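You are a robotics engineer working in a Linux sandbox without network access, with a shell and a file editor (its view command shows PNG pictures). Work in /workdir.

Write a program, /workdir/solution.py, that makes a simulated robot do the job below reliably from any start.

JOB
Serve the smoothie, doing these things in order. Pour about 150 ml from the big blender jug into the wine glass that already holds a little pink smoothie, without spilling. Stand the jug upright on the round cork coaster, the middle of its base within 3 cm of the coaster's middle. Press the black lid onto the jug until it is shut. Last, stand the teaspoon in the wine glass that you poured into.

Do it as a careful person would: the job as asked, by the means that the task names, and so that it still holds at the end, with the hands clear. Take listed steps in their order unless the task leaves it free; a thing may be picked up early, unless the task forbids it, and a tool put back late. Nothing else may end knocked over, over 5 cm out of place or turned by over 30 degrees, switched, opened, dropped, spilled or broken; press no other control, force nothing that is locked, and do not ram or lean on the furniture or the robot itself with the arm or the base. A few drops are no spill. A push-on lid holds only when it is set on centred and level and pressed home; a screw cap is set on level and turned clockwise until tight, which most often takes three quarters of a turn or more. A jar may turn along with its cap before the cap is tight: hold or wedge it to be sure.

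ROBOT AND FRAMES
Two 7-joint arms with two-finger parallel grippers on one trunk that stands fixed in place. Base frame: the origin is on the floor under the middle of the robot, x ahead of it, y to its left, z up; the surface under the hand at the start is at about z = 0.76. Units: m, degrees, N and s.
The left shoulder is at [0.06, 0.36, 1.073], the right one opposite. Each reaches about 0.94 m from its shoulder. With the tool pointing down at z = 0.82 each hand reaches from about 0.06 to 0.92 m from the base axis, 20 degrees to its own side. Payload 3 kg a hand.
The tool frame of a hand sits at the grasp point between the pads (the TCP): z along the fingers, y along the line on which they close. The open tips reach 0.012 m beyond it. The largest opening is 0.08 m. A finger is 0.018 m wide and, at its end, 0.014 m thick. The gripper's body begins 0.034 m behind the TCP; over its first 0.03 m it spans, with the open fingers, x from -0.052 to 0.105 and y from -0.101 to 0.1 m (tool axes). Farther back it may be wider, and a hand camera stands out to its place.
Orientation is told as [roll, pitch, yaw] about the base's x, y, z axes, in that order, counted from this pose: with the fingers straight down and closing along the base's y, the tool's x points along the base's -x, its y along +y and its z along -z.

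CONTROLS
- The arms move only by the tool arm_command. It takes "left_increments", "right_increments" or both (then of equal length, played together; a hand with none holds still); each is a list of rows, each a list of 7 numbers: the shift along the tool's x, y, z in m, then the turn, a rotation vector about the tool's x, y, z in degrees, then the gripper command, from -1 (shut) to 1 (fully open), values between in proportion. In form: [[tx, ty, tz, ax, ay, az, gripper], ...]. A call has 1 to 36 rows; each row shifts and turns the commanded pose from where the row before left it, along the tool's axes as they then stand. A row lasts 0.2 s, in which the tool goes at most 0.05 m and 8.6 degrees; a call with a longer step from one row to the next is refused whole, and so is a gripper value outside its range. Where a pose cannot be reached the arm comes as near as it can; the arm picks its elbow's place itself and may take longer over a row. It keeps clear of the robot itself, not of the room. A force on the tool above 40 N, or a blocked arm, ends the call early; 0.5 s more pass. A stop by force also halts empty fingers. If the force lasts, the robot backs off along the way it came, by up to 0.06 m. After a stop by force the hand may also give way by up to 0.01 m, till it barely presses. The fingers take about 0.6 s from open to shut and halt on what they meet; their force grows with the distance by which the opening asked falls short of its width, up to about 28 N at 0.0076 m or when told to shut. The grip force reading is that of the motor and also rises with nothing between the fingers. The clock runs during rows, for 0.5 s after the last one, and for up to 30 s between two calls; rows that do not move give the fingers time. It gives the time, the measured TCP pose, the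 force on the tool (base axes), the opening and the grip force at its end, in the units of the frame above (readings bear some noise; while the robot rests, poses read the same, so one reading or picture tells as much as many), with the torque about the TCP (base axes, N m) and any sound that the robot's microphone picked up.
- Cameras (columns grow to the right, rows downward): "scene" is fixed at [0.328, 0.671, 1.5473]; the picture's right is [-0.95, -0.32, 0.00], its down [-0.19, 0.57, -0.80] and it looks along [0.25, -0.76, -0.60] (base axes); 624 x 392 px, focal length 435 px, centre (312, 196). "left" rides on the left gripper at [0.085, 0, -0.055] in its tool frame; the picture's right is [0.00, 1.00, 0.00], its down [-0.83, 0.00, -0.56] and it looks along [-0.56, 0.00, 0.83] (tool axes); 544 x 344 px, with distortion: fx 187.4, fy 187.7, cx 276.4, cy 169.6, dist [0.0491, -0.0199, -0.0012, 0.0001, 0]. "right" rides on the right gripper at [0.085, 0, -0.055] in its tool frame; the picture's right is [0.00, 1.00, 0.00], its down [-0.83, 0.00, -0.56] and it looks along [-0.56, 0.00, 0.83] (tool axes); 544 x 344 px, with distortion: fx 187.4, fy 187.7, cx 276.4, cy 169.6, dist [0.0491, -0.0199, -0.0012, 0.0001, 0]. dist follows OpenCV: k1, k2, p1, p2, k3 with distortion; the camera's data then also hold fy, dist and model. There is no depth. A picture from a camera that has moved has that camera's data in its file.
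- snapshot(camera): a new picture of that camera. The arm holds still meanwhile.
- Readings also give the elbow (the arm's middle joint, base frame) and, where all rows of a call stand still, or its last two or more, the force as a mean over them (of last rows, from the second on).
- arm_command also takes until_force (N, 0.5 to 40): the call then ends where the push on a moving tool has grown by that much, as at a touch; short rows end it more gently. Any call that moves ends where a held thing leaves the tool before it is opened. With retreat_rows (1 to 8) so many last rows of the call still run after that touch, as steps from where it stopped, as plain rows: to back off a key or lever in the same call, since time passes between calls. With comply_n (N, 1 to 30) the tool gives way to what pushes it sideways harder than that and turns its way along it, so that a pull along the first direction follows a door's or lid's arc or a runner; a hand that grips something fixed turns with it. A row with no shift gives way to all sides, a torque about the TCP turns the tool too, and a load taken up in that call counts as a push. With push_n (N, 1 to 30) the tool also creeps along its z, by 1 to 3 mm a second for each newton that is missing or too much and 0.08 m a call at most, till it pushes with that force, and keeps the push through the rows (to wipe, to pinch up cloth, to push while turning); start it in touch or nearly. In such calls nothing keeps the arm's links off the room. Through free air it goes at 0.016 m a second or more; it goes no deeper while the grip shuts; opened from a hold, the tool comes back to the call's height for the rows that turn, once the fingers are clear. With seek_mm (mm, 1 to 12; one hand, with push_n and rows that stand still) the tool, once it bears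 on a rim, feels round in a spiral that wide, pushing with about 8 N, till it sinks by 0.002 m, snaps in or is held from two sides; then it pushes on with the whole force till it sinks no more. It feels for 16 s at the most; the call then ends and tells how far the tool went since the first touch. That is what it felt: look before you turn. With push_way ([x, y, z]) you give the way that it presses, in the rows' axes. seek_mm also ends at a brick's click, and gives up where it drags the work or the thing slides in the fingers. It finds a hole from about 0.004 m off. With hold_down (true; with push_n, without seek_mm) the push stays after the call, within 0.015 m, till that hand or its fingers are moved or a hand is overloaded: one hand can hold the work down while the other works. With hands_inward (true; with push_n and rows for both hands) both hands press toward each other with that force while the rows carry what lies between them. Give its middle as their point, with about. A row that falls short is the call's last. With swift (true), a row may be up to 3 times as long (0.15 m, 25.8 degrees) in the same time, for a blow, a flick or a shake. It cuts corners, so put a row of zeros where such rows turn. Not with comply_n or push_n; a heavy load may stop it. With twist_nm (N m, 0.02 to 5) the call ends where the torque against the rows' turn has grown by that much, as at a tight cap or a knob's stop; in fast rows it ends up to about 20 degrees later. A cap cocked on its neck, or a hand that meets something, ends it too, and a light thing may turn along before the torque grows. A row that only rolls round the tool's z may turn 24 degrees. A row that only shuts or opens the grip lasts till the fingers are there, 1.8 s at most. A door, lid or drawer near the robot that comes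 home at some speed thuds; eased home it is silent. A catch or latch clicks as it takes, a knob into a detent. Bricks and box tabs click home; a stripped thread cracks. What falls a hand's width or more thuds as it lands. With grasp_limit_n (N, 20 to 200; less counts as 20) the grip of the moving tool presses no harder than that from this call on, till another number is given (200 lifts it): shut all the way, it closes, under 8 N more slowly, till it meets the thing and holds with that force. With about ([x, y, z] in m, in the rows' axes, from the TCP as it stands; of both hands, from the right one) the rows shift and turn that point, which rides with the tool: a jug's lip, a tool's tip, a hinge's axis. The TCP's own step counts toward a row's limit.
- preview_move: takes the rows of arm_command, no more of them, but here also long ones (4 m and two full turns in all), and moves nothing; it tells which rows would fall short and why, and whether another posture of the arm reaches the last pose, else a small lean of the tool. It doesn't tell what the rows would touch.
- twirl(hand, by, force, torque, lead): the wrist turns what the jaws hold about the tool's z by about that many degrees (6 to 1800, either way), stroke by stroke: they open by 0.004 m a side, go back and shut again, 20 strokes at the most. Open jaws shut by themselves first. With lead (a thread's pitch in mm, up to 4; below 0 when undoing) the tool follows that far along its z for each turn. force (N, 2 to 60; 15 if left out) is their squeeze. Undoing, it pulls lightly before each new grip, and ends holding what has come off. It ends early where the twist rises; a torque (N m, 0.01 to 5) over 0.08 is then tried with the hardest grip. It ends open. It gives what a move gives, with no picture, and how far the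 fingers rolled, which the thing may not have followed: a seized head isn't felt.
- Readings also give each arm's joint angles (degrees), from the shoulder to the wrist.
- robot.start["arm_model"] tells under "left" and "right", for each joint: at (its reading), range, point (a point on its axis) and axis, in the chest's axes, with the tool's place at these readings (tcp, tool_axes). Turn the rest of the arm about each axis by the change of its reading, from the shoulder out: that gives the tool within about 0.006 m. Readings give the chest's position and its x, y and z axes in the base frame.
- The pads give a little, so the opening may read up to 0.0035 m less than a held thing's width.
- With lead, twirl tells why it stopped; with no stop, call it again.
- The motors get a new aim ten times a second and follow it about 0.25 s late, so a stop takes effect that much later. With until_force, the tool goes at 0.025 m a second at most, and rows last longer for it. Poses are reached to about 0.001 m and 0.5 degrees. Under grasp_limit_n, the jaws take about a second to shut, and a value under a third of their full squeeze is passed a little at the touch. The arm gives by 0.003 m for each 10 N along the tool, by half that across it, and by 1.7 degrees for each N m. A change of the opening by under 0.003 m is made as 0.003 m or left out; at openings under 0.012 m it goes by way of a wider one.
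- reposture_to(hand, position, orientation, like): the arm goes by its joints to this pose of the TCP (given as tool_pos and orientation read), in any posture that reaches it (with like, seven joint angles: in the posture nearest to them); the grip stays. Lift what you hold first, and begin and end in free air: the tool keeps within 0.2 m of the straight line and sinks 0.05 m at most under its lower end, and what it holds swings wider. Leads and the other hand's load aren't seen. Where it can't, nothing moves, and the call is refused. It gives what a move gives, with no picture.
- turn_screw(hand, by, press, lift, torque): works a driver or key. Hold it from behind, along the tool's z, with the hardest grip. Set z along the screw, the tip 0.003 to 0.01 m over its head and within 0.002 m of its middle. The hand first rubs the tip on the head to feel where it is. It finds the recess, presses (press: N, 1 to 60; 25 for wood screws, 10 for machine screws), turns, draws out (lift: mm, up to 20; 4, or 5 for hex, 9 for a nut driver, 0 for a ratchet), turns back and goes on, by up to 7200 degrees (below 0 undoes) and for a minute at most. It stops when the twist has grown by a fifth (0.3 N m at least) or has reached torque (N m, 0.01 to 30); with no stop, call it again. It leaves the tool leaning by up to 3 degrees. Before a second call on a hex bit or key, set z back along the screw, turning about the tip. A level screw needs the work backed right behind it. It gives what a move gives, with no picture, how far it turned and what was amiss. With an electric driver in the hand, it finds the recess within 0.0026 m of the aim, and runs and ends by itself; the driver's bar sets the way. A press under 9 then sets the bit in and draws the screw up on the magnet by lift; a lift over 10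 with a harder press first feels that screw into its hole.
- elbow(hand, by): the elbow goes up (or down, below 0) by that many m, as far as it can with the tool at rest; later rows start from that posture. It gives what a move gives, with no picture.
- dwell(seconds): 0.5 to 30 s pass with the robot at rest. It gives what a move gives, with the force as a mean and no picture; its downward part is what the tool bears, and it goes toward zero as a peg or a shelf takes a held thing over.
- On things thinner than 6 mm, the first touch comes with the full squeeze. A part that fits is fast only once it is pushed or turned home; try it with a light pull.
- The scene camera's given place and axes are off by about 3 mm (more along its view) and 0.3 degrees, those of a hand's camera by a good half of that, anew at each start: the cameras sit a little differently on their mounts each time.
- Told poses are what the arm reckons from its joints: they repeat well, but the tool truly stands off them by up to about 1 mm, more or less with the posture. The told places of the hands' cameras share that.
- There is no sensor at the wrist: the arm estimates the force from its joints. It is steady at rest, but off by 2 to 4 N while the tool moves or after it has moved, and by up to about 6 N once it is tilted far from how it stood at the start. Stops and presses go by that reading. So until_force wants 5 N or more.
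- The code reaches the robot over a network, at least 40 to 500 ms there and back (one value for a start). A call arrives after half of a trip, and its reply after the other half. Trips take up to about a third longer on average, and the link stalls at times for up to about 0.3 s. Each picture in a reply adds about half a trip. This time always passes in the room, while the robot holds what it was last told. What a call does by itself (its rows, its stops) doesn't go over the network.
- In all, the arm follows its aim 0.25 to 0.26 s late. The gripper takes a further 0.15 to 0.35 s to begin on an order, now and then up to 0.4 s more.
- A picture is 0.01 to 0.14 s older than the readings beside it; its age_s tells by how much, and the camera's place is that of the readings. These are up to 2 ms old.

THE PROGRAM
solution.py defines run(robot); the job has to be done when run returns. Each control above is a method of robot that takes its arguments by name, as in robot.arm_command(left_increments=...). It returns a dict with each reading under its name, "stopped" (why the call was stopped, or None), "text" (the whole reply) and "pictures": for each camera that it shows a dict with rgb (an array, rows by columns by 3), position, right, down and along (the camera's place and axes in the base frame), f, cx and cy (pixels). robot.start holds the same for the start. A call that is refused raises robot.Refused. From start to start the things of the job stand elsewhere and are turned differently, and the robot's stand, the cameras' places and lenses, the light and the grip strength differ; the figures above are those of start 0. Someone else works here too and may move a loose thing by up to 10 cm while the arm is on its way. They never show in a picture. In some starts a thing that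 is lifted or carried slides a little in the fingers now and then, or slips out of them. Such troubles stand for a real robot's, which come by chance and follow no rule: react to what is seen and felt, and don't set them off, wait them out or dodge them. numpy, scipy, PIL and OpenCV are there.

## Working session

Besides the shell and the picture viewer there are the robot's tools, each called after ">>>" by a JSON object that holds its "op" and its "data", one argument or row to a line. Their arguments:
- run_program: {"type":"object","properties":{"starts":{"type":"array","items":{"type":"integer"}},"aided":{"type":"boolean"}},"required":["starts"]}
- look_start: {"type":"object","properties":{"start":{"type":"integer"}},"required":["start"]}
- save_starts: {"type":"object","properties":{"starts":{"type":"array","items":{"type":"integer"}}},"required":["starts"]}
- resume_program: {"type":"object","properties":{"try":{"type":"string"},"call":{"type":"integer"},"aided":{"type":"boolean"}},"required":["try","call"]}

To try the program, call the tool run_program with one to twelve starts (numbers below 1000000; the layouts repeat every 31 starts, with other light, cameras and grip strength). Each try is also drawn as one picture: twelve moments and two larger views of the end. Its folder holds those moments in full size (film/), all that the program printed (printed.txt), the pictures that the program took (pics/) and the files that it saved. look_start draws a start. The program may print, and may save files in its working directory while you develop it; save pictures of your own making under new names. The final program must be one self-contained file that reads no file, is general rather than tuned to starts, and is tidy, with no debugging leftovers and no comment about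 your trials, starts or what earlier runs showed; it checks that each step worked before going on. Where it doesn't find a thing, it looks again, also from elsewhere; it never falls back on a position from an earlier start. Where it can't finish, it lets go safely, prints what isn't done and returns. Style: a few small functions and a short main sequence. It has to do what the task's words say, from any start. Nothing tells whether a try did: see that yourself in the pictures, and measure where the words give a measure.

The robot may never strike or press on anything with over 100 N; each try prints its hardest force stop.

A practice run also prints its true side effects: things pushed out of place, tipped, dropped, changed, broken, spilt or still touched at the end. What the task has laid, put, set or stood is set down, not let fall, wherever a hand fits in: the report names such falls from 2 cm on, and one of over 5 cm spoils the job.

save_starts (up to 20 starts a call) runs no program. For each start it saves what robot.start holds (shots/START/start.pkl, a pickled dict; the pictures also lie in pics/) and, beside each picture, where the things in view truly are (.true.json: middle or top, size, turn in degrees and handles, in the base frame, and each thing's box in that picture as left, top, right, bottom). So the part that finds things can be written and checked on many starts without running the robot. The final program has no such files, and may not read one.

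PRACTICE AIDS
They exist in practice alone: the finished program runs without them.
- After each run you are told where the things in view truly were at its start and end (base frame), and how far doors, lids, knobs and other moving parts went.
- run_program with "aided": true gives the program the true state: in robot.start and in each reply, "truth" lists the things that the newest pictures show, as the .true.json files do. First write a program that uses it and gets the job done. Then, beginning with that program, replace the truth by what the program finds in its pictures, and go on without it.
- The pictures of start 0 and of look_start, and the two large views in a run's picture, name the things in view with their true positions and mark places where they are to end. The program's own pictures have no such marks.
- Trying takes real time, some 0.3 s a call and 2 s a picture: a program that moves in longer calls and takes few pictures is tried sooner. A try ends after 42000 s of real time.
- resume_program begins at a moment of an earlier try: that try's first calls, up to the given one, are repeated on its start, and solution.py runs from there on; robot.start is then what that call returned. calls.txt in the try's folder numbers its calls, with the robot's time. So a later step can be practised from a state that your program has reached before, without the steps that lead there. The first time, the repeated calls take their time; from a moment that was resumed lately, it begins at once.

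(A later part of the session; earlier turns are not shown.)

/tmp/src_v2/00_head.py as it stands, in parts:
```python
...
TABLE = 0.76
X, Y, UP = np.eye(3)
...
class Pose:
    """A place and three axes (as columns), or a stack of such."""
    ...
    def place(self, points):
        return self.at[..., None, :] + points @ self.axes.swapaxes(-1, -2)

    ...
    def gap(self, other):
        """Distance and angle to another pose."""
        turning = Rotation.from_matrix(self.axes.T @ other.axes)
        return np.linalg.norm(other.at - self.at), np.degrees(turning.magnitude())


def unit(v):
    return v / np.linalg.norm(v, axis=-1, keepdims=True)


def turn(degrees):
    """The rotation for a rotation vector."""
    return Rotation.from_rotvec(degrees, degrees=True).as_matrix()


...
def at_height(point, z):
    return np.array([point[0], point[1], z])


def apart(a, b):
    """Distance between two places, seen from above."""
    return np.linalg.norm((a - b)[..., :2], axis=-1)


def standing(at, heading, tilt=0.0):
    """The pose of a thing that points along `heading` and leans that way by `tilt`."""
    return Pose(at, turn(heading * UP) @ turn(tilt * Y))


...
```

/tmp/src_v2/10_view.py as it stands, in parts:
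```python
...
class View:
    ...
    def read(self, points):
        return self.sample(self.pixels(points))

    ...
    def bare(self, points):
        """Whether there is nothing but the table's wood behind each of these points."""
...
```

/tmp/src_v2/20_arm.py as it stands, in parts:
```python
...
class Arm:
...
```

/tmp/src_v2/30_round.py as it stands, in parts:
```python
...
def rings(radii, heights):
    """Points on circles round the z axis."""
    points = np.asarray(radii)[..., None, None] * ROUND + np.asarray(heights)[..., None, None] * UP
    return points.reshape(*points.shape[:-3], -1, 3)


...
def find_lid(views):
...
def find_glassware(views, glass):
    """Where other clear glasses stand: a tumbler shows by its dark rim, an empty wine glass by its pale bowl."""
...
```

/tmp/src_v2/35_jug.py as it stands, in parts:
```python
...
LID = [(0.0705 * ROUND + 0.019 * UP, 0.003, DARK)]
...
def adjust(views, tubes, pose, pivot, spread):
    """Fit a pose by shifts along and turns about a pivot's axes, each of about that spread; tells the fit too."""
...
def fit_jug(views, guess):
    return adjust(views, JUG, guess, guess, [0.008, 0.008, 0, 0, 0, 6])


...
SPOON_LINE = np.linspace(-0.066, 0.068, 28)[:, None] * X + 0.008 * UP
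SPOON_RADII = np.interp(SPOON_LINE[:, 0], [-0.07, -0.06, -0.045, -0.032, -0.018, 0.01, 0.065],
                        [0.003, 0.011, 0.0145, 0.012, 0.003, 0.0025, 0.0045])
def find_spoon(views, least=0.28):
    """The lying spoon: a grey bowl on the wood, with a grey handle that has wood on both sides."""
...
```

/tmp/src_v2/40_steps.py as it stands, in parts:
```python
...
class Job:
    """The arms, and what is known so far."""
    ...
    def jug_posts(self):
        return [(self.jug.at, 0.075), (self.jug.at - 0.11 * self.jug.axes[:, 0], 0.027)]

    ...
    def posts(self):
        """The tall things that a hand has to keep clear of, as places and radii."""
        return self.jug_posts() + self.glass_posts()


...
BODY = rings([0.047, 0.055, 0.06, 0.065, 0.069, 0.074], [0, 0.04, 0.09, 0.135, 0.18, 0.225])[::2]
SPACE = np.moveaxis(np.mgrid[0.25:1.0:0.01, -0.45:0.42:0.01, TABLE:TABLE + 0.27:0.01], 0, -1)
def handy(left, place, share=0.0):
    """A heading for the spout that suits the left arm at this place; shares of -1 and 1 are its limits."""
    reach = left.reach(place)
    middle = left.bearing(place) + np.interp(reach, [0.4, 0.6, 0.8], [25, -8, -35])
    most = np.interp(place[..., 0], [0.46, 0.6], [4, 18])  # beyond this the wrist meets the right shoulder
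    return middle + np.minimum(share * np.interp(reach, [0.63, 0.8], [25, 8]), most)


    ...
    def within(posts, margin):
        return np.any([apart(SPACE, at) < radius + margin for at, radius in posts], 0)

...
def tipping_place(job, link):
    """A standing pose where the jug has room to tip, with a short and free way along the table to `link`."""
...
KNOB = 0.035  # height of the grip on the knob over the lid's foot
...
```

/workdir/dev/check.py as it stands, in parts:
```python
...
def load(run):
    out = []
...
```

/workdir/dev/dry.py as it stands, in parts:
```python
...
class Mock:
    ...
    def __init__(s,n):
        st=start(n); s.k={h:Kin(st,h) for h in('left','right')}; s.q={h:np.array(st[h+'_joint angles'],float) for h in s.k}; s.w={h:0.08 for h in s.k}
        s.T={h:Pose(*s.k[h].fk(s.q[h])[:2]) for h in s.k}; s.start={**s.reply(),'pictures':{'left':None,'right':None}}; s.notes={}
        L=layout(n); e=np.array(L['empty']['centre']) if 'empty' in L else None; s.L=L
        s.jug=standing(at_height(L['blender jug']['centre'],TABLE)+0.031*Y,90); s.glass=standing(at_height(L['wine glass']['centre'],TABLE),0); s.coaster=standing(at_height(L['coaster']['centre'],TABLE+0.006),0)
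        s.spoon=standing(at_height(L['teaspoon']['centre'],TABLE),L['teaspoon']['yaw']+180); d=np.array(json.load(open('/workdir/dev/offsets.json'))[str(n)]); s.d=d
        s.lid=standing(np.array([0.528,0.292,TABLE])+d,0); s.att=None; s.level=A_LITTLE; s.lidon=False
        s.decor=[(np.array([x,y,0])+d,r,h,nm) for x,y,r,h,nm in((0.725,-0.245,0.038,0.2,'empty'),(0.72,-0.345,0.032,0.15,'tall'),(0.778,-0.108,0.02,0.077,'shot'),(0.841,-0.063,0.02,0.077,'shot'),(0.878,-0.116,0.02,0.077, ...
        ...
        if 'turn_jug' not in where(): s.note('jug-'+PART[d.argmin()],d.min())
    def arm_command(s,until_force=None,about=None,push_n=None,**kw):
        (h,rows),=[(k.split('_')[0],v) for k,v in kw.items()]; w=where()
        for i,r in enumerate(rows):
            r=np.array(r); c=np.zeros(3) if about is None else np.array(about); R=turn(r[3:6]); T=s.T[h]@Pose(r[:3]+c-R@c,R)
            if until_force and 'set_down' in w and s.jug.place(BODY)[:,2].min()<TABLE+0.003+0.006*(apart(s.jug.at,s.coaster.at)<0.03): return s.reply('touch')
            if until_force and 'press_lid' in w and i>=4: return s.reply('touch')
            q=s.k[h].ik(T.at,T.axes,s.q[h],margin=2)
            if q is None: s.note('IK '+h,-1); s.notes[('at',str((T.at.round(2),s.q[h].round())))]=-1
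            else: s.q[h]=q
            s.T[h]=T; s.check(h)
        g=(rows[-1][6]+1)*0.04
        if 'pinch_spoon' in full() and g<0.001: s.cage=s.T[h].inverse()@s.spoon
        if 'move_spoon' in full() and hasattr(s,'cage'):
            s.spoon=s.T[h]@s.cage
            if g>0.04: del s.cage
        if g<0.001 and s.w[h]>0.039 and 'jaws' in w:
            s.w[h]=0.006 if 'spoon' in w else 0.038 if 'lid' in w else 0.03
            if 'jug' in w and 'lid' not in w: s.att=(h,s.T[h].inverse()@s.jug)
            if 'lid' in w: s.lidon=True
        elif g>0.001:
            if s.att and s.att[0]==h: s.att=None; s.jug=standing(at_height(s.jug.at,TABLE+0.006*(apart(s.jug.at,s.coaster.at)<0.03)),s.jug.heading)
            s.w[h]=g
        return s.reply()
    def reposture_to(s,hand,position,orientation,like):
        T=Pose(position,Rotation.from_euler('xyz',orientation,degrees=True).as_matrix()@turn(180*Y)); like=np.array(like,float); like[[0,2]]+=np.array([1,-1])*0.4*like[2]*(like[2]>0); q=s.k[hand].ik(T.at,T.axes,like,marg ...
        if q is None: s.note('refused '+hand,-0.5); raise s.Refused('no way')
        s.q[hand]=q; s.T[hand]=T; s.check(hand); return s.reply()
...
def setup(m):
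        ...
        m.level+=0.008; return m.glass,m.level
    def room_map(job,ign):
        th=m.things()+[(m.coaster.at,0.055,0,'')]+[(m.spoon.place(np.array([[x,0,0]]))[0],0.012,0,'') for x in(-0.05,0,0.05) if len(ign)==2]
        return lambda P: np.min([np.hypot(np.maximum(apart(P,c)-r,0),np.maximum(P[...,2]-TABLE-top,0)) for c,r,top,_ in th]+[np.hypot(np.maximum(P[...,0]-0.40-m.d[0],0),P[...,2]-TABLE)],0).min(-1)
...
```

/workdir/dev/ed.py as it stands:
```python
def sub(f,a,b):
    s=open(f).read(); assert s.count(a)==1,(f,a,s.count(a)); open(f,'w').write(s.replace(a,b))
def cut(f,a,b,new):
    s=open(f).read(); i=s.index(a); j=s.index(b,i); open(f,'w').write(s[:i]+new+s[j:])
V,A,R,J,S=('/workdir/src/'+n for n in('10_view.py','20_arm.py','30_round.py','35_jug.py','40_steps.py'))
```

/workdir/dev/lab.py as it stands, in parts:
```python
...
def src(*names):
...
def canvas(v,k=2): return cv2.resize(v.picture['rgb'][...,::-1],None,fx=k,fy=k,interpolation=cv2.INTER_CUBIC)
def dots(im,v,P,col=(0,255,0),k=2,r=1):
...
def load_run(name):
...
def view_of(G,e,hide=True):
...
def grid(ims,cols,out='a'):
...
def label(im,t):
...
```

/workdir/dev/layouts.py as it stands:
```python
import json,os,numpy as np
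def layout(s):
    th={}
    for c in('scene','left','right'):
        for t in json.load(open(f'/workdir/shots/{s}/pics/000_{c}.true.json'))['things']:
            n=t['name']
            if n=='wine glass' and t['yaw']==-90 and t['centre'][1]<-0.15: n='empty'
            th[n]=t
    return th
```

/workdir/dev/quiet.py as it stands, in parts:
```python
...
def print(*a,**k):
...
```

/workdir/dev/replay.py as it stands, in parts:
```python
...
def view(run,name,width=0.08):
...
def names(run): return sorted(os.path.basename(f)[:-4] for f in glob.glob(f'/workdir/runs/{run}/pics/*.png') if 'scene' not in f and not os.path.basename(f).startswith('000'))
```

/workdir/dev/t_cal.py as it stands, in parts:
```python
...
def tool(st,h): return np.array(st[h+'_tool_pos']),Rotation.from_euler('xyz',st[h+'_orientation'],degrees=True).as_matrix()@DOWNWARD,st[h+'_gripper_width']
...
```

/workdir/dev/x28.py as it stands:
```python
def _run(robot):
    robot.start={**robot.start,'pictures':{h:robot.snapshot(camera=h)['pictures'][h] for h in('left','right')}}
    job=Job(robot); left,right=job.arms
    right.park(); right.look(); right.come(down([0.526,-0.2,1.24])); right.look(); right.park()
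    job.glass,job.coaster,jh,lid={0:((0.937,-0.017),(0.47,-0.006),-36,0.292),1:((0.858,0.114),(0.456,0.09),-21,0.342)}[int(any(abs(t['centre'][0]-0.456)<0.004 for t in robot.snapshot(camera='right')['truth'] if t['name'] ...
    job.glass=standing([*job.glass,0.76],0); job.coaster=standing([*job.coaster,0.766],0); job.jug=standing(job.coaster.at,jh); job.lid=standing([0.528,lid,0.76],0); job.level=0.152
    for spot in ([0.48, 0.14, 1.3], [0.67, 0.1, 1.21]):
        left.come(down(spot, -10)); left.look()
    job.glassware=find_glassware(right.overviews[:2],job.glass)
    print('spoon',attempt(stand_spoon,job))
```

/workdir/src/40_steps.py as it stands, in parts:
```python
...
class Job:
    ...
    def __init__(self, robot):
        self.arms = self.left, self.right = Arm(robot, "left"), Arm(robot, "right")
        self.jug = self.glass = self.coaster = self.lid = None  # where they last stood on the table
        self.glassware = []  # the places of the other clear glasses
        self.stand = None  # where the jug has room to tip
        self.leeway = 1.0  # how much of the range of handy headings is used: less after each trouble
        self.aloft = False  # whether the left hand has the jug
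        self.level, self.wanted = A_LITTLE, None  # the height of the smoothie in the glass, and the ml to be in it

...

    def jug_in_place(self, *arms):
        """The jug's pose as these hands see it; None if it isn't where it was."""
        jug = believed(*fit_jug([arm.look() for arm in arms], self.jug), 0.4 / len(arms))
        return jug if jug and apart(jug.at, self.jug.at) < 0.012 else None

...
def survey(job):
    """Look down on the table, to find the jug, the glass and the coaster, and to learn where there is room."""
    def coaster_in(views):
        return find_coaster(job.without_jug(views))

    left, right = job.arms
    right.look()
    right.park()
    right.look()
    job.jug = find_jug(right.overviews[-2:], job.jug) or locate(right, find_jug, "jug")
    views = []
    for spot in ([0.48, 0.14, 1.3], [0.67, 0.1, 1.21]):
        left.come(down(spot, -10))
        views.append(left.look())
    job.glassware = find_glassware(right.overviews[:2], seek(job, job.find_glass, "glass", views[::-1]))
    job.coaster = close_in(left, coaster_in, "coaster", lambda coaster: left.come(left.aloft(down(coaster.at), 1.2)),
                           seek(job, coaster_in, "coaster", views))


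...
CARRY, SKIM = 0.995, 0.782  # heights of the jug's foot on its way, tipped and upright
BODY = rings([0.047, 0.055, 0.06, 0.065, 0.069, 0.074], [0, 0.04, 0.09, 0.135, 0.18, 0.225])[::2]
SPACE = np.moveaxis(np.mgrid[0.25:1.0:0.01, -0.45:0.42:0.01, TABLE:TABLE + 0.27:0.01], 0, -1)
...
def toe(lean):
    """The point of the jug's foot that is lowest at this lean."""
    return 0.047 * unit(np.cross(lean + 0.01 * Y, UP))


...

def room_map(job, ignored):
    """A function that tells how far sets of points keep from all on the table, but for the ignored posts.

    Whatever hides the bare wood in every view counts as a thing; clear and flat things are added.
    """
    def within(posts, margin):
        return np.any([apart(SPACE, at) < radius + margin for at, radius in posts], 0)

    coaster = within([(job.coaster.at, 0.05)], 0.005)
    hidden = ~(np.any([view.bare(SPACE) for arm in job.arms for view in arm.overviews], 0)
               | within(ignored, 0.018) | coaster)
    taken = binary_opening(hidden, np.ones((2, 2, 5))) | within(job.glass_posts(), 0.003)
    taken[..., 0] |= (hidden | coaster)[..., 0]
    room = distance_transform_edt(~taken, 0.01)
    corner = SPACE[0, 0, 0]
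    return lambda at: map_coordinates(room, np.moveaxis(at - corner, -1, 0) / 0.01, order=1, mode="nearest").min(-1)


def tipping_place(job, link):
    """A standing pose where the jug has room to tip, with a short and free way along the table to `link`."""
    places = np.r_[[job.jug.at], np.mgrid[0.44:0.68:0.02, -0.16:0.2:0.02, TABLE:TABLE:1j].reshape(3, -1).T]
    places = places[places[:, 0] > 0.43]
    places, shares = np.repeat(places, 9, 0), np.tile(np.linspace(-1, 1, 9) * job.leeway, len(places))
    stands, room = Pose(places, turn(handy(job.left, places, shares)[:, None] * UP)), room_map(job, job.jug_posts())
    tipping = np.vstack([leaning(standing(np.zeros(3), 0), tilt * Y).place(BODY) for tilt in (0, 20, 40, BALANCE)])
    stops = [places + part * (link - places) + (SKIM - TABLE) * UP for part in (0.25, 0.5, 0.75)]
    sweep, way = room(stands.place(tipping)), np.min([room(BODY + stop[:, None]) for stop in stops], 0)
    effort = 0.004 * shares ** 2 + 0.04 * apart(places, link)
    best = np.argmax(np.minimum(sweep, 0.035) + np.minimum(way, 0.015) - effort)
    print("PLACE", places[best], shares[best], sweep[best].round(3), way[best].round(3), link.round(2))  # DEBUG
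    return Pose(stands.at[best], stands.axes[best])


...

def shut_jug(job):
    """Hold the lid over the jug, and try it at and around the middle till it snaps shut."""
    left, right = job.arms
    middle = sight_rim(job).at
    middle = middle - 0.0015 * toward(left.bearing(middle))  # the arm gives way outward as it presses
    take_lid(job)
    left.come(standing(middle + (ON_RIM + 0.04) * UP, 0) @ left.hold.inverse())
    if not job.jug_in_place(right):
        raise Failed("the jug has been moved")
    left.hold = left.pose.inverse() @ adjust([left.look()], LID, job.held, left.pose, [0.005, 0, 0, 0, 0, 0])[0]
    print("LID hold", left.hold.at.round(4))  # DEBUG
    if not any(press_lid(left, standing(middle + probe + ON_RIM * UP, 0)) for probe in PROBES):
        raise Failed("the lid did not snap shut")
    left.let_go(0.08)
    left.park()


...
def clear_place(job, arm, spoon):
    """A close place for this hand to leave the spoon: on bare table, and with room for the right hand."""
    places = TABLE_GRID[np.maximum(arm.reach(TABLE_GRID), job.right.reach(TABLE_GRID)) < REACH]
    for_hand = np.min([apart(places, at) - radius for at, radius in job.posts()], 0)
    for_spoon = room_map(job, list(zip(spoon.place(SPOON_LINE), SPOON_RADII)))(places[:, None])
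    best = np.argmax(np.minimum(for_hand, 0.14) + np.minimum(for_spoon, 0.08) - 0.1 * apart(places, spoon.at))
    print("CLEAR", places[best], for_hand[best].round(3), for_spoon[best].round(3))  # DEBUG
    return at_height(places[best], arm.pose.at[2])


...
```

View /workdir/v/a.png

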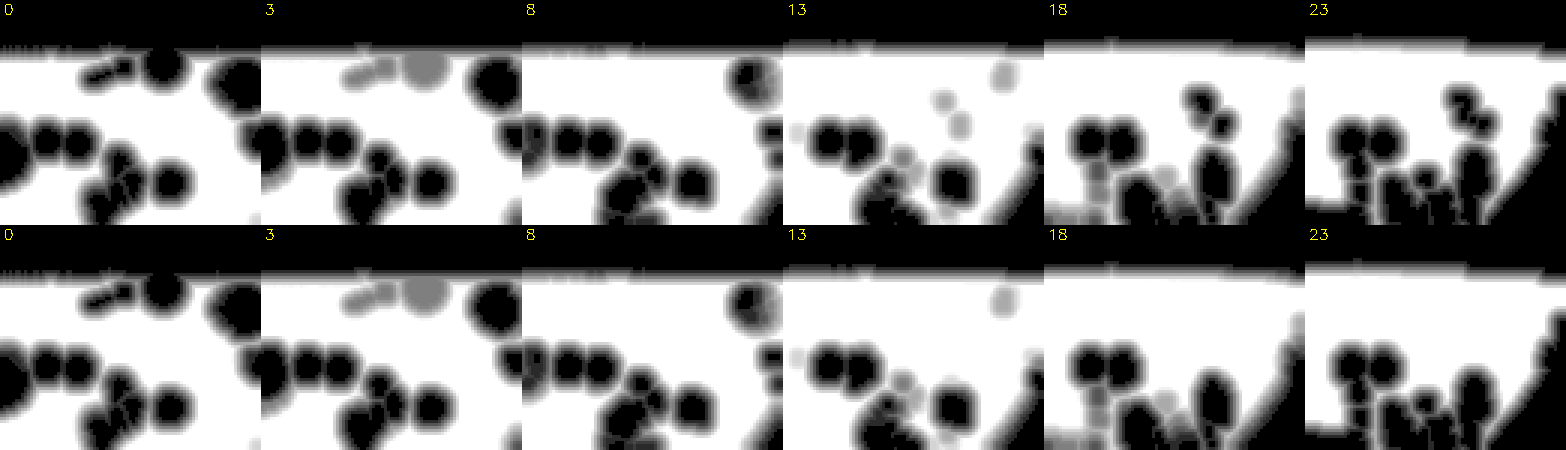

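```bash
cd /workdir && python3 - <<'EOF'
import sys,re
sys.path.insert(0,'/workdir/dev')
from ed import *
sub(S,'''        self.stand = None  # where the jug has room to tip
''','''        self.stand = None  # where the jug has room to tip
        self.vacated = []  # posts where the jug has stood, and so hides the table in the earlier views
''')
sub(S,'''def room_map(job, ignored):
    """A function that tells how far sets of points keep from all on the table, but for the ignored posts.

    Whatever hides the bare wood in every view counts as a thing; clear and flat things are added.
    """''','''def spoon_posts(spoon):
    return list(zip(spoon.place(SPOON_LINE), SPOON_RADII)) if spoon else []


def room_map(job, ignored, flat=()):
    """A function that tells how far sets of points keep from all on the table, but for the ignored posts.

    Whatever hides the bare wood in every view counts as a thing; clear and flat things are added.
    """''')
sub(S,'''    coaster = within([(job.coaster.at, 0.05)], 0.005)
    hidden = ~(np.any([view.bare(SPACE) for arm in job.arms for view in arm.overviews], 0)
               | within(ignored, 0.018) | coaster)''','''    low = within([(job.coaster.at, 0.05), *flat], 0.005)
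    hidden = ~(np.any([view.bare(SPACE) for arm in job.arms for view in arm.overviews], 0)
               | within(ignored, 0.018) | low)''')
sub(S,"(hidden | coaster)[..., 0]","(hidden | low)[..., 0]")
sub(S,'''    stands, room = Pose(places, turn(handy(job.left, places, shares)[:, None] * UP)), room_map(job, job.jug_posts())
''','''    stands = Pose(places, turn(handy(job.left, places, shares)[:, None] * UP))
    job.vacated += job.jug_posts()
    room = room_map(job, job.vacated, spoon_posts(find_spoon(job.right.overviews[-1:])))
''')
sub(S,'''    sweep, way = room(stands.place(tipping)), np.min([room(BODY + stop[:, None]) for stop in stops], 0)
''','''    sweep = np.minimum(room(stands.place(tipping)), room(places[:, None]) - FOOT)
    way = np.min([room(BODY + stop[:, None]) for stop in stops], 0)
''')
sub(S,"BODY = rings([0.047, 0.055,","FOOT = 0.047  # the radius of the jug's foot\nBODY = rings([FOOT, 0.055,")
sub(S,"return 0.047 * unit(","return FOOT * unit(")
sub(S,"room_map(job, list(zip(spoon.place(SPOON_LINE), SPOON_RADII)))","room_map(job, spoon_posts(spoon))")
sub(S,'''    views = []
    for spot in ([0.48''','''    job.vacated, views = job.jug_posts(), []
    for spot in ([0.48''')
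d=open('dev/dry.py').read()
d=d.replace("def room_map(job,ign):","def room_map(job,ign,flat=()):").replace("if len(ign)==2]","if len(flat)]")
open('dev/dry.py','w').write(d)
EOF
ls runs/*/log.pkl | tail -50 | cut -d/ -f2 | tr '\n' ' '; echo; grep -H "^PLACE" runs/05[0-8]*/printed.txt | sed 's/runs\///; s/\/printed.txt:PLACE//' | tail -40 | awk '{$1=$1};1' | cut -c1-80 | paste - -
```

```text
040_start52 040_start59 041_start42 041_start45 041_start52 041_start60 042_start52 042_start65 042_start70 042_start72 042_start77 042_start92 043_start70 044_start70 045_start65 045_start92 046_start65 047_start65 048_start65 049_start65 050_start65 050_start70 051_start129 051_start136 051_start139 051_start151 052_start160 052_start163 052_start167 052_start182 053_start191 053_start206 053_start208 053_start211 055_start217 055_start218 055_start221 055_start223 055_start224 055_start226 058_start230 058_start233 058_start241 058_start248 061_start321 062_start321 063_start321 064_start312 065_start321 066_start321 
051_start136 [0.52 0.02 0.76] -0.5 0.026 0.024 [0.4 0.06 0.77]	051_start139 [ 0.44 -0.08 0.76] 0.0 0.04 0.023 [ 0.41 -0.16 0.76]
051_start139 [0.48 0.02 0.76] -0.25 0.036 0.024 [0.61 0.06 0.77]	051_start151 [ 0.48 -0.04 0.76] 0.0 0.036 0.033 [ 0.47 -0.11 0.76]
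051_start151 [ 0.48 -0.02 0.76] -0.25 0.035 0.025 [0.58 0.12 0.77]	052_start160 [0.54 0.02 0.76] -0.5 0.039 0.049 [0.63 0.12 0.76]
052_start160 [ 0.48 -0.14 0.76] 0.0 0.035 0.015 [0.47 0.14 0.77]	052_start163 [ 0.58 -0.02 0.76] 0.0 0.021 0.042 [ 0.59 -0.08 0.76]
052_start163 [ 0.56 -0.04 0.76] -1.0 0.032 0.024 [0.48 0.06 0.77]	052_start167 [ 0.52 -0.02 0.76] -0.25 0.032 0.05 [ 0.48 -0.09 0.76]
052_start167 [ 0.52 -0.02 0.76] -0.25 0.033 0.022 [0.4 0.06 0.77]	052_start182 [ 0.48 -0.04 0.76] 0.0 0.036 0.033 [ 0.47 -0.11 0.76]
052_start182 [ 0.48 -0.02 0.76] -0.25 0.035 0.025 [0.58 0.12 0.77]	053_start191 [0.54 0.02 0.76] -0.5 0.043 0.049 [0.63 0.12 0.76]
053_start191 [0.54 0. 0.76] 0.25 0.032 0.014 [0.46 0.14 0.77]	053_start206 [0.58 0.14 0.76] 0.25 0.036 0.05 [0.57 0. 0.76]
053_start206 [0.58 0.16 0.76] 0.0 0.038 0.017 [0.44 0.16 0.77]	053_start208 [0.5 0. 0.76] 1.0 0.03 0.044 [ 0.65 -0.06 0.76]
053_start208 [ 0.52 -0.02 0.76] -1.0 0.035 0.025 [0.56 0.12 0.77]	053_start211 [0.54 0.1 0.76] 0.0 0.036 0.043 [0.54 0.08 0.76]
053_start211 [0.58 0.04 0.76] 0.0 0.036 0.025 [0.7 0.11 0.77]	055_start217 [ 0.46 -0.02 0.76] 0.75 0.034 0.04 [ 0.57 -0.1 0.76]
055_start218 [ 0.54 -0.08 0.76] -0.25 0.038 0.037 [0.7 0.01 0.76]	055_start218 [0.54 0.06 0.76] 0.0 0.038 0.024 [0.63 0.16 0.77]
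055_start221 [0.52 0.08 0.76] 0.25 0.043 0.046 [ 0.57 -0.05 0.76]	055_start221 [0.52 0.12 0.76] 0.0 0.038 0.024 [0.4 0. 0.77]
055_start223 [ 0.48 -0.16 0.76] -0.5 0.045 0.083 [ 0.56 -0.16 0.76]	055_start223 [ 0.46 -0.08 0.76] -0.5 0.039 0.022 [0.43 0.06 0.77]
055_start224 [ 0.5 -0.06 0.76] 0.25 0.035 0.049 [ 0.62 -0.1 0.76]	055_start224 [0.64 0.1 0.76] 0.0 0.042 0.025 [0.5 0.08 0.77]
055_start226 [ 0.44 -0.06 0.76] -0.5 0.035 0.058 [ 0.53 -0.01 0.76]	055_start226 [0.54 0.18 0.76] -1.0 0.033 0.017 [0.4 0.13 0.77]
058_start230 [ 0.5 -0.02 0.76] 0.0 0.036 0.057 [ 0.66 -0.04 0.76]	058_start230 [ 0.5 -0.02 0.76] 0.0 0.036 0.025 [0.5 0.12 0.77]
058_start233 [ 0.5452 -0.2497 0.76 ] 0.0 0.042 0.043 [ 0.55 -0.25 0.76]	058_start233 [ 0.5 -0.02 0.76] 0.0 0.036 0.025 [ 0.65 -0.01 0.77]
058_start241 [ 0.56 -0.16 0.76] -1.0 0.037 0.044 [ 0.6 -0.17 0.76]	058_start241 [ 0.56 -0.14 0.76] -1.0 0.037 0.026 [0.52 0.09 0.77]
058_start248 [0.46 0. 0.76] 0.25 0.021 0.032 [ 0.57 -0.1 0.76]	058_start248 [0.44 0. 0.76] 0.0 0.039 0.025 [0.56 0.06 0.77]
```

```bash
cd /workdir && cat > /tmp/t2.py <<'EOF'
import sys,re; sys.path.insert(0,'/workdir/dev')
from lab import *
G={}; exec(src('00','10','20','30','35','40'),G); globals().update({k:v for k,v in G.items() if not k.startswith('__')})
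out=[]; G['print']=lambda *a: out.append(a)
class A:
    def __init__(s,side): s.side=side; s.overviews=[]; s.sign=1 if side=='right' else -1
    bearing=Arm.bearing; reach=Arm.reach
def one(run,views,first):
    n=int(run.split('start')[1])%31; L=layout(n)
    job=Job.__new__(Job); job.arms=job.left,job.right=A('left'),A('right'); job.leeway=1
    for h,v in views: getattr(job,h).overviews.append(v)
    job.jug=standing(at_height(L['blender jug']['centre'],TABLE)+0.031*Y,90); job.vacated=job.jug_posts()
    job.glass=standing(at_height(L['wine glass']['centre'],TABLE),0); job.coaster=standing(at_height(L['coaster']['centre'],TABLE+0.006),0)
    job.jug=standing(first,handy(job.left,first)); job.glassware=find_glassware(job.right.overviews[:2],job.glass)
    sp=find_spoon(job.right.overviews[-1:]); true=standing(at_height(L['teaspoon']['centre'],TABLE),L['teaspoon']['yaw']+180)
    st=tipping_place(job,job.coaster.at); p=out[-1]
    print(run,n,'new',p[1][:2],p[2],p[3],p[4],'spoon',sp and round(apart(sp.at,true.at),3),'foot-spoon %.3f'%(apart(true.place(SPOON_LINE),st.at)-SPOON_RADII-FOOT).min(),flush=True)
for run in sys.argv[1:]:
    if run=='067_start352':
        import replay
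        vs=[(nm[4:],replay.view(run,nm)) for nm in replay.names(run) if int(nm[:3])<=147 and ('right' in nm or int(nm[:3])<20)]
        one(run,[(h,v) for h,v in vs if v.tool.at[2]>1.04],np.array([0.5624,0.1825,TABLE])); continue
    P=[l for l in open(f'runs/{run}/printed.txt') if l.startswith('PLACE')]
    if len(P)<2: continue
    first=np.array([float(x) for x in re.findall(r'\[(.*?)\]',P[0])[0].split()])
    vs=[]
    for e in load_run(run):
        h=e['cam']
        if e['r'][h+'_tool_pos'][2]>1.04 and (h=='right' or e['hold'] is None): vs.append((h,view_of(G,e)))
        if 'put_down' in e['where'] and h=='right': break
    print('   old',' '.join(P[1].split())[6:40],end=' '); one(run,vs,first)
EOF
R=($(ls runs/*/log.pkl | cut -d/ -f2 | grep -E '^05[1-8]')); OMP_NUM_THREADS=1 python3 /tmp/t2.py 067_start352 ${R[@]:0:10} > /tmp/o1 2>&1 & OMP_NUM_THREADS=1 python3 /tmp/t2.py ${R[@]:10} 041_start42 > /tmp/o2 2>&1; wait; cat /tmp/o1 /tmp/o2 | cut -c1-150
```

```text
067_start352 11 new [0.56 0.18] -0.25 0.025 0.025 spoon 0.006 foot-spoon 0.170
   old [0.5 0. 0.76] 0.0 0.046 0.017 [0.4 051_start129 5 new [0.5 0. ] 0.0 0.045 0.017 spoon 0.004 foot-spoon 0.246
   old [0.52 0.02 0.76] -0.5 0.026 0.024  051_start136 12 new [0.52 0.  ] -0.5 0.034 0.024 spoon 0.004 foot-spoon 0.282
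   old [0.48 0.02 0.76] -0.25 0.036 0.024 051_start139 15 new [0.48 0.02] -0.25 0.035 0.024 spoon 0.0 foot-spoon 0.297
   old [ 0.48 -0.02 0.76] -0.25 0.035 0.0 051_start151 27 new [ 0.48 -0.04] 0.0 0.036 0.025 spoon 0.003 foot-spoon 0.239
   old [ 0.48 -0.14 0.76] 0.0 0.035 0.015 052_start160 5 new [0.54 0.02] -0.25 0.041 0.018 spoon 0.005 foot-spoon 0.254
   old [ 0.56 -0.04 0.76] -1.0 0.032 0.02 052_start163 8 new [ 0.58 -0.02] -0.25 0.028 0.024 spoon 0.007 foot-spoon 0.068
   old [ 0.52 -0.02 0.76] -0.25 0.033 0.0 052_start167 12 new [0.52 0.  ] -0.5 0.034 0.02 spoon 0.001 foot-spoon 0.282
   old [ 0.48 -0.02 0.76] -0.25 0.035 0.0 052_start182 27 new [ 0.48 -0.04] 0.0 0.036 0.025 spoon 0.002 foot-spoon 0.239
   old [0.54 0. 0.76] 0.25 0.032 0.014 [0 053_start191 5 new [0.56 0.04] -0.5 0.037 0.016 spoon 0.005 foot-spoon 0.270
   old [0.58 0.16 0.76] 0.0 0.038 0.017 [ 053_start206 20 new [0.58 0.16] 0.0 0.043 0.017 spoon 0.001 foot-spoon 0.418
   old [ 0.52 -0.02 0.76] -1.0 0.035 0.02 053_start208 22 new [0.5 0. ] 0.0 0.034 0.024 spoon 0.003 foot-spoon 0.039
   old [0.58 0.04 0.76] 0.0 0.036 0.025 [ 053_start211 25 new [0.58 0.04] 0.0 0.036 0.025 spoon 0.004 foot-spoon 0.225
   old [0.54 0.06 0.76] 0.0 0.038 0.024 [ 055_start218 1 new [0.54 0.06] 0.0 0.038 0.025 spoon 0.001 foot-spoon 0.293
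   old [0.52 0.12 0.76] 0.0 0.038 0.024 [ 055_start221 4 new [0.52 0.08] 0.0 0.04 0.017 spoon 0.004 foot-spoon 0.250
   old [ 0.46 -0.08 0.76] -0.5 0.039 0.02 055_start223 6 new [ 0.46 -0.08] -0.5 0.039 0.023 spoon 0.003 foot-spoon 0.231
   old [0.64 0.1 0.76] 0.0 0.042 0.025 [0 055_start224 7 new [0.64 0.1 ] 0.0 0.042 0.025 spoon None foot-spoon 0.241
   old [0.54 0.18 0.76] -1.0 0.033 0.017  055_start226 9 new [0.52 0.12] 0.0 0.033 0.015 spoon 0.003 foot-spoon 0.377
   old [ 0.5 -0.02 0.76] 0.0 0.036 0.025  058_start230 13 new [ 0.5  -0.02] 0.0 0.036 0.025 spoon 0.001 foot-spoon 0.189
   old [ 0.5 -0.02 0.76] 0.0 0.036 0.025  058_start233 16 new [ 0.5  -0.02] 0.0 0.036 0.025 spoon 0.0 foot-spoon 0.271
   old [ 0.56 -0.14 0.76] -1.0 0.037 0.02 058_start241 24 new [ 0.56 -0.14] -1.0 0.033 0.026 spoon 0.003 foot-spoon 0.033
   old [0.44 0. 0.76] 0.0 0.039 0.025 [0. 058_start248 0 new [0.44 0.02] 0.0 0.035 0.024 spoon 0.002 foot-spoon 0.133
```

```bash
cd /workdir && cat dev/check.py | head -40; python3 dev/check.py 067_start343:0.937,-0.017:0.465,-0.002 067_start355:0.815,0.081:0.66,0.113 067_start356:0.741,-0.013:0.61,0.057; awk '{print $1,$2,$4}' runs/067_start343/calls.txt | sed -n '185,285p' | sed 's/arm_command/A/; s/snapshot/S/; s/reposture_to/R/' | tr '\n' ';'; ls runs/067_start343/pics/*.png | tail -24 | xargs -n1 basename | tr '\n' ' '
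```

```text
"""check.py RUN:gx,gy:jx,jy ... -> v/a.png, a row per run: glass before, after, lid, end."""
import sys, glob, json, importlib.util, numpy as np, cv2
spec = importlib.util.spec_from_file_location('s', '/workdir/solution.py'); s = importlib.util.module_from_spec(spec); spec.loader.exec_module(s)
def load(run):
    out = []
    for f in sorted(glob.glob(f'/workdir/runs/{run}/pics/*.png')):
        p = json.load(open(f[:-4] + '.json')); p['rgb'] = cv2.imread(f)[..., ::-1].copy()
        out.append((f.split('/')[-1][:-4], p))
    return out
def crop(name, p, at, size, text=''):
    v = s.View(p); c = v.pixels(at[None])[0]; r = int(size * p['f'] / ((at - v.eye) @ v.axes[:, 2]))
    im = cv2.getRectSubPix(p['rgb'], (2 * r, 2 * r), (float(c[0]), float(c[1])))
    im = cv2.resize(im, (250, 250), interpolation=cv2.INTER_CUBIC)[..., ::-1].copy()
    cv2.putText(im, name + ' ' + text, (3, 14), 0, 0.45, (0, 255, 255), 1)
    return im
rows = []
for arg in sys.argv[1:]:
    run, g, j = arg.split(':'); g = np.r_[eval(g), 0.76]; j = np.r_[eval(j), 0.766]
    pics = load(run)
    near = [(n, p) for n, p in pics if 'right' in n and p['along'][2] > -0.2]
    lv, level = [], 0.118
    for n, p in near:
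        m = s.measure_glass(s.View(p), s.standing(g, 0), level)
        if m: level = m[1]; lv.append((n, p, level))
    ml = [round(s.millilitres(l)) for _, _, l in lv]
    print(run, ml, 'poured', ml[-1] - ml[min(2, len(ml) - 1)])
    first, last = lv[min(2, len(lv) - 1)], lv[-1]
    lefts = [(n, p) for n, p in pics if 'left' in n]; rights = [(n, p) for n, p in pics if 'right' in n]
    rows.append(np.hstack([crop(first[0], first[1], g + 0.14 * s.UP, 0.09, run[-3:]), crop(last[0], last[1], g + 0.14 * s.UP, 0.09),
                           crop(*lefts[-2], g + 0.17 * s.UP, 0.09), crop(*lefts[-1], (g + j) / 2 + 0.14 * s.UP, 0.1 + s.apart(g, j) / 2),
                           crop(*rights[-1], j + 0.13 * s.UP, 0.16)]))
cv2.imwrite('/workdir/v/a.png', np.vstack(rows))
067_start343 [45, 45, 44, 45, 61, 120, 170, 186] poured 142
067_start355 [44, 42, 44, 45, 69, 133, 166, 182, 195] poured 151
067_start356 [44, 44, 45, 45, 103, 181, 190] poured 145
185 376.8 S;186 377.7 A;187 378.8 A;188 379.6 A;189 380.7 A;190 381.4 A;191 382.5 A;192 383.3 A;193 384.4 A;194 385.1 A;195 386.3 A;196 387.1 A;197 388.2 A;198 389.0 A;199 390.1 A;200 390.9 A;201 391.9 A;202 392.7 A;203 393.8 A;204 394.6 A;205 395.7 A;206 396.5 A;207 397.2 A;208 398.4 A;209 399.1 A;210 400.3 A;211 401.0 A;212 402.2 A;213 402.9 A;214 404.0 A;215 404.8 A;216 405.8 A;217 406.6 A;218 407.7 A;219 408.5 A;220 409.2 A;221 410.3 A;222 411.1 A;223 412.1 A;224 412.9 A;225 413.9 A;226 414.9 A;227 416.8 R;228 418.5 A;229 419.3 A;230 421.6 R;231 423.3 A;232 428.3 A;233 429.7 A;234 431.0 A;235 432.0 A;236 433.8 R;237 435.9 R;238 436.8 A;239 439.5 R;240 440.8 A;241 440.9 S;242 441.0 S;243 442.6 A;244 445.2 R;245 446.4 A;246 446.4 S;247 448.5 R;248 456.2 A;249 461.2 A;250 461.2 S;251 462.2 A;252 466.2 A;253 467.8 A;254 470.3 A;255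 472.4 R;256 477.8 A;257 477.8 S;258 478.1 S;259 479.1 A;260 481.0 A;261 484.6 A;262 487.1 A;263 488.4 A;264 489.2 A;265 490.3 A;266 493.0 R;267 493.9 A;268 495.9 R;269 495.9 S;270 497.6 A;271 500.3 R;272 508.0 A;273 513.8 A;274 514.5 A;275 514.6 S;276 516.5 A;277 520.8 A;278 522.3 A;279 526.4 A;280 527.1 A;281 528.7 R;282 536.6 A;283 542.4 A;284 543.1 A;285 544.3 A;188_right.png 194_right.png 195_right.png 201_left.png 202_right.png 207_left.png 211_left.png 219_right.png 220_left.png 279_left.png 280_right.png 284_left.png 289_left.png 296_right.png 297_left.png 309_right.png 316_right.png 333_right.png 339_right.png 362_left.png 365_left.png 370_left.png 373_left.png 374_right.png 
```

View /workdir/v/a.png

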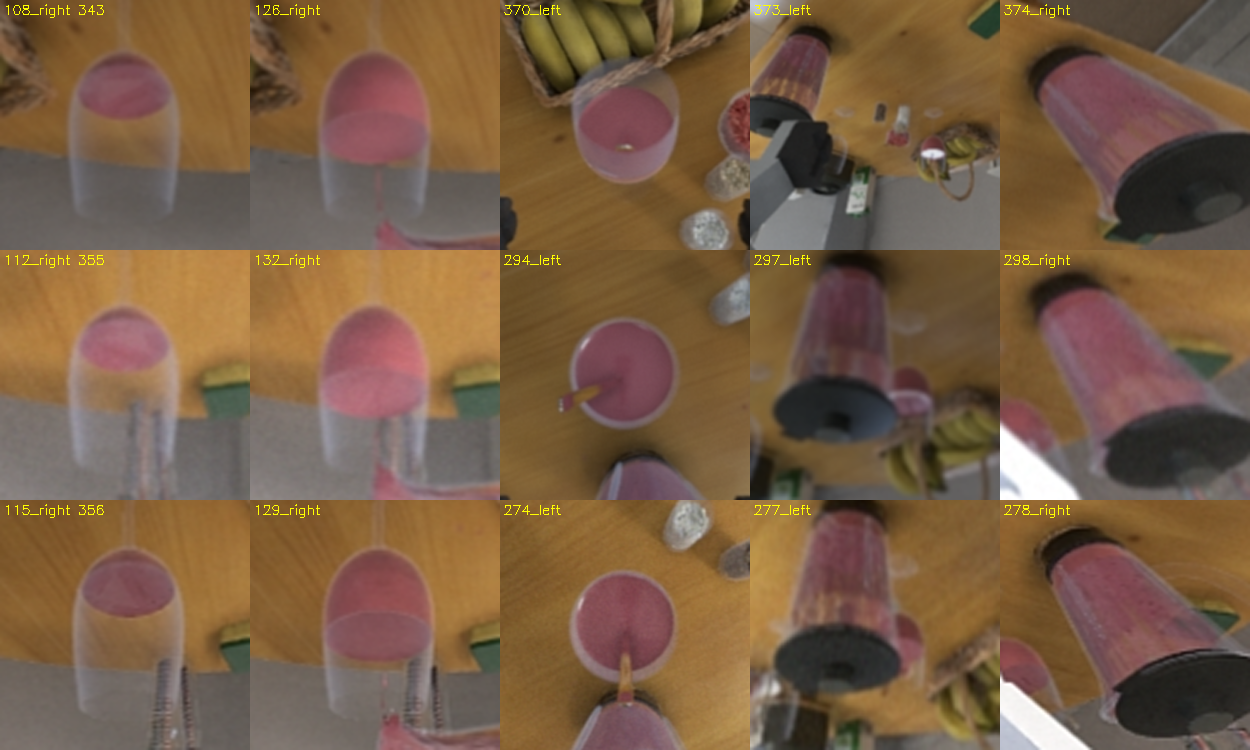

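```bash
cd /workdir && cat > /tmp/t3.py <<'EOF'
import sys; sys.path.insert(0,'/workdir/dev')
from replay import *
run='067_start343'; ims=[]
for a,b,c,d,e in (('201_left','202_right','211_left','219_right','220_left'),('279_left','280_right','289_left','296_right','297_left')):
    j=fit_jug([view(run,a),view(run,b)],standing([0.464,0.001,TABLE+0.006],-35)); print(j[0].at,j[0].heading,j[1])
    vl=view(run,c); lid=find_lid([vl]); v=view(run,e,0.038); print('lid',lid.at,'tool',vl.tool.at,vl.tool.heading,'over',v.tool.at,v.tool.heading)
    held=standing(v.tool.at-KNOB*UP,0); f=adjust([v],LID,held,v.tool,[0.005,0,0,0,0,0]); g=adjust([v,view(run,d)],LID,held,v.tool,[0.005,0.003,0.005,6,6,0])
    print('  held',f[0].at-held.at,f[1],'| free',g[0].at-held.at,g[0].tilt,g[1])
    for nm,w in((d,0.08),(e,0.038)):
        u=view(run,nm,w); ims.append(label(dots(canvas(u,1.4),u,f[0].place(LID[0][0]),k=1.4),nm))
grid(ims,2)
EOF
python3 /tmp/t3.py; awk '{print $1,$2,$4}' runs/067_start343/calls.txt | sed -n '172,186p' | sed 's/arm_command/A/; s/snapshot/S/; s/reposture_to/R/' | tr '\n' ';'
```

```text
[0.4642 0.0019 0.766 ] -39.00505659364072 0.5841409836677787
lid [0.5263 0.3015 0.76  ] tool [0.5266 0.3046 0.89  ] 0.10886185007790061 over [0.465  0.0035 1.0625] -0.2979353680966028
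  held [-0.0004 -0.      0.    ] 0.10380157960302577 | free [ 0.0027  0.0066 -0.0119] 10.367014873909033 0.3311673227713864
[ 0.4662 -0.0007  0.766 ] -34.57314045906857 0.6026182444778801
lid [0.5109 0.3586 0.76  ] tool [0.5131 0.3605 0.8906] 0.06302533204417671 over [0.4658 0.0007 1.0627] 0.11459140623779263
  held [0.0014 0.     0.    ] 0.18705115116459303 | free [ 0.0015 -0.0008 -0.0034] 3.0910339546874996 0.31640535091000666
172 345.0 A;173 345.1 S;174 347.3 R;175 355.0 A;176 360.0 A;177 360.0 S;178 361.1 A;179 365.1 A;180 366.5 A;181 369.0 A;182 371.1 R;183 376.5 A;184 376.5 S;185 376.8 S;186 377.7 A;
```

View /workdir/v/a.png

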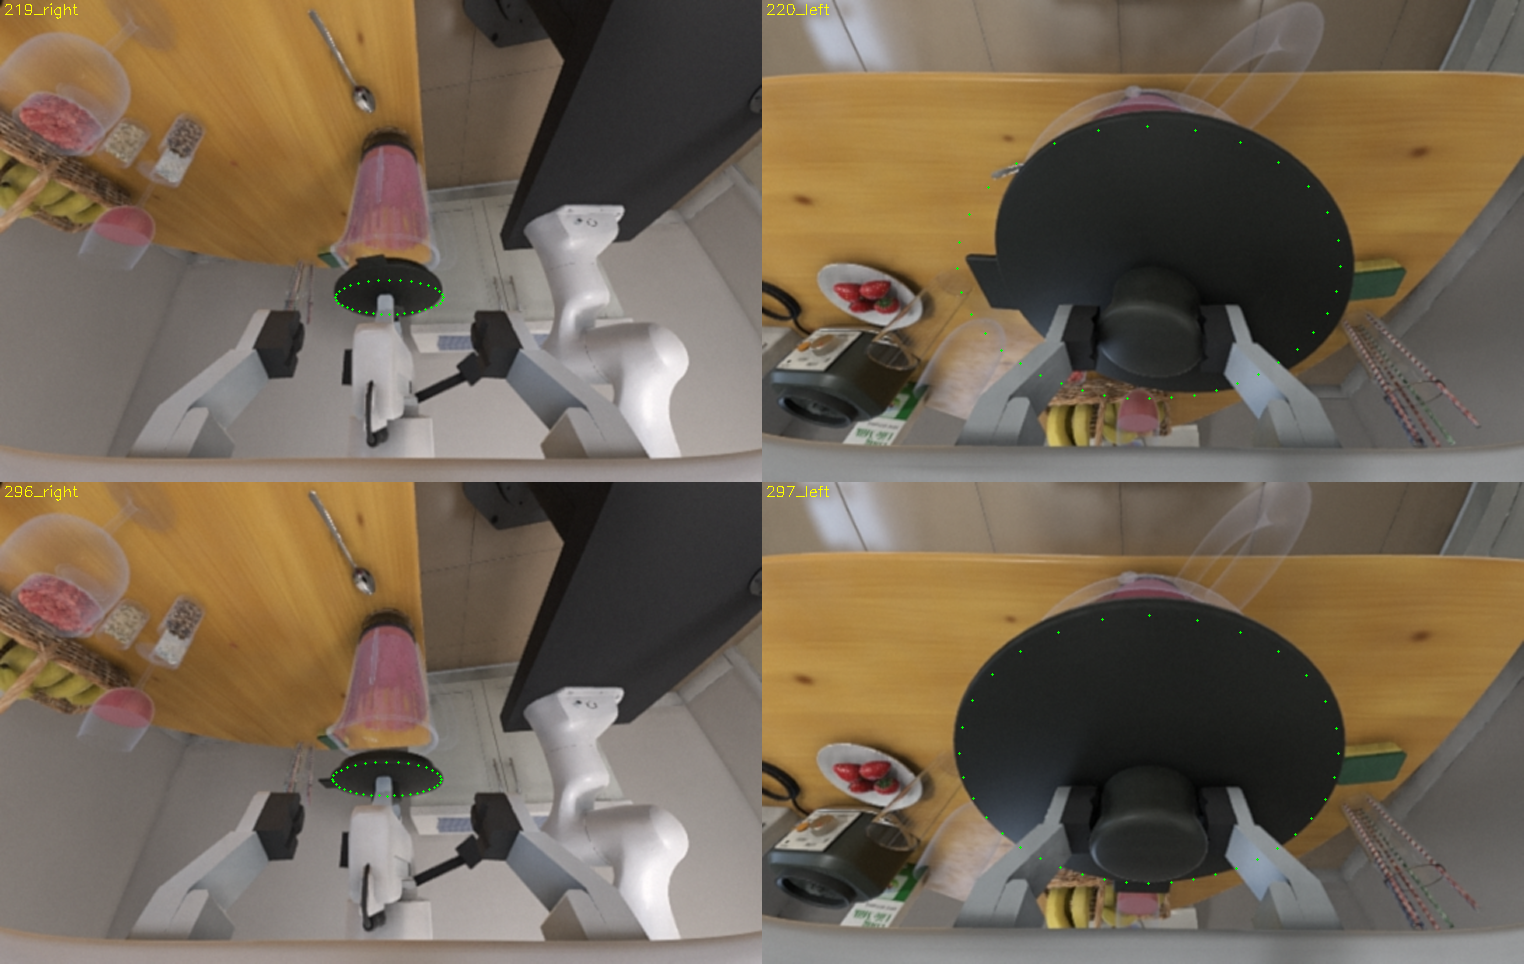

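```bash
cd /workdir && cat > /tmp/t4.py <<'EOF'
import sys; sys.path.insert(0,'/workdir/dev')
from lab import *
G={}; exec(src('00','10','20','30','35','40'),G); globals().update({k:v for k,v in G.items() if not k.startswith('__')})
import replay
def rep(run,vl,vr):
    held=standing(vl.tool.at-KNOB*UP,0); g=adjust([vl,vr],LID,held,vl.tool,[0.005,0.003,0.005,6,6,0]); d=g[0].gap(held)
    print(run[4:],'d %.1f a %.1f z %.1f'%(1000*d[0],g[0].tilt,1000*(g[0].at-held.at)[2]),end=' | ')
for run in sys.argv[1:]:
    if run>'059':
        N=replay.names(run)
        for a,b in zip(N,N[1:]):
            if 'right' in a and 'left' in b and int(b[:3])==int(a[:3])+1:
                p=json.load(open(f'runs/{run}/pics/{b}.json'))
                if abs(p['position'][2]-1.118)<0.006 and p['along'][2]<-0.8: rep(run,replay.view(run,b,0.038),replay.view(run,a))
        continue
    L=load_run(run)
    for a,b in zip(L,L[1:]):
        if b['where'].endswith('shut_jug') and b['cam']=='left' and 'jug_in_place' in a['where']: rep(run,view_of(G,b),view_of(G,a))
EOF
OMP_NUM_THREADS=1 python3 /tmp/t4.py $(ls runs/*/log.pkl | cut -d/ -f2 | grep -E '^05[1-8]') $(ls runs | grep -E '^(059|060|067)')
```

```text
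start139 d 5.1 a 3.5 z -4.1 | start163 d 5.2 a 2.8 z -4.5 | start167 d 8.3 a 3.4 z -7.1 | start182 d 4.6 a 3.2 z -4.1 | start191 d 7.0 a 3.4 z -5.5 | start206 d 5.7 a 4.0 z -5.0 | start208 d 4.3 a 4.3 z -3.5 | start211 d 4.4 a 2.9 z -3.6 | start218 d 5.3 a 3.2 z -4.8 | start221 d 2.6 a 1.5 z -1.5 | start223 d 3.0 a 0.3 z -0.5 | start224 d 6.9 a 4.6 z -5.4 | start226 d 3.5 a 2.0 z -2.4 | start230 d 6.4 a 4.3 z -4.3 | start233 d 6.5 a 3.7 z -5.5 | start241 d 5.8 a 3.5 z -4.7 | start248 d 6.7 a 3.3 z -6.3 | start327 d 3.5 a 3.3 z -2.1 | start328 d 4.2 a 3.1 z -3.7 | start333 d 2.0 a 1.8 z -1.8 | start336 d 2.7 a 3.8 z -2.7 | start312 d 3.5 a 2.7 z -3.1 | start320 d 3.1 a 4.6 z -2.7 | start321 d 1.6 a 1.7 z -0.9 | start324 d 3.5 a 4.5 z -1.4 | start343 d 13.8 a 10.4 z -11.9 | start343 d 3.8 a 3.1 z -3.4 | start355 d 8.1 a 3.2 z -7.6 | start356 d 7.3 a 2.8 z -4.9 | 
```

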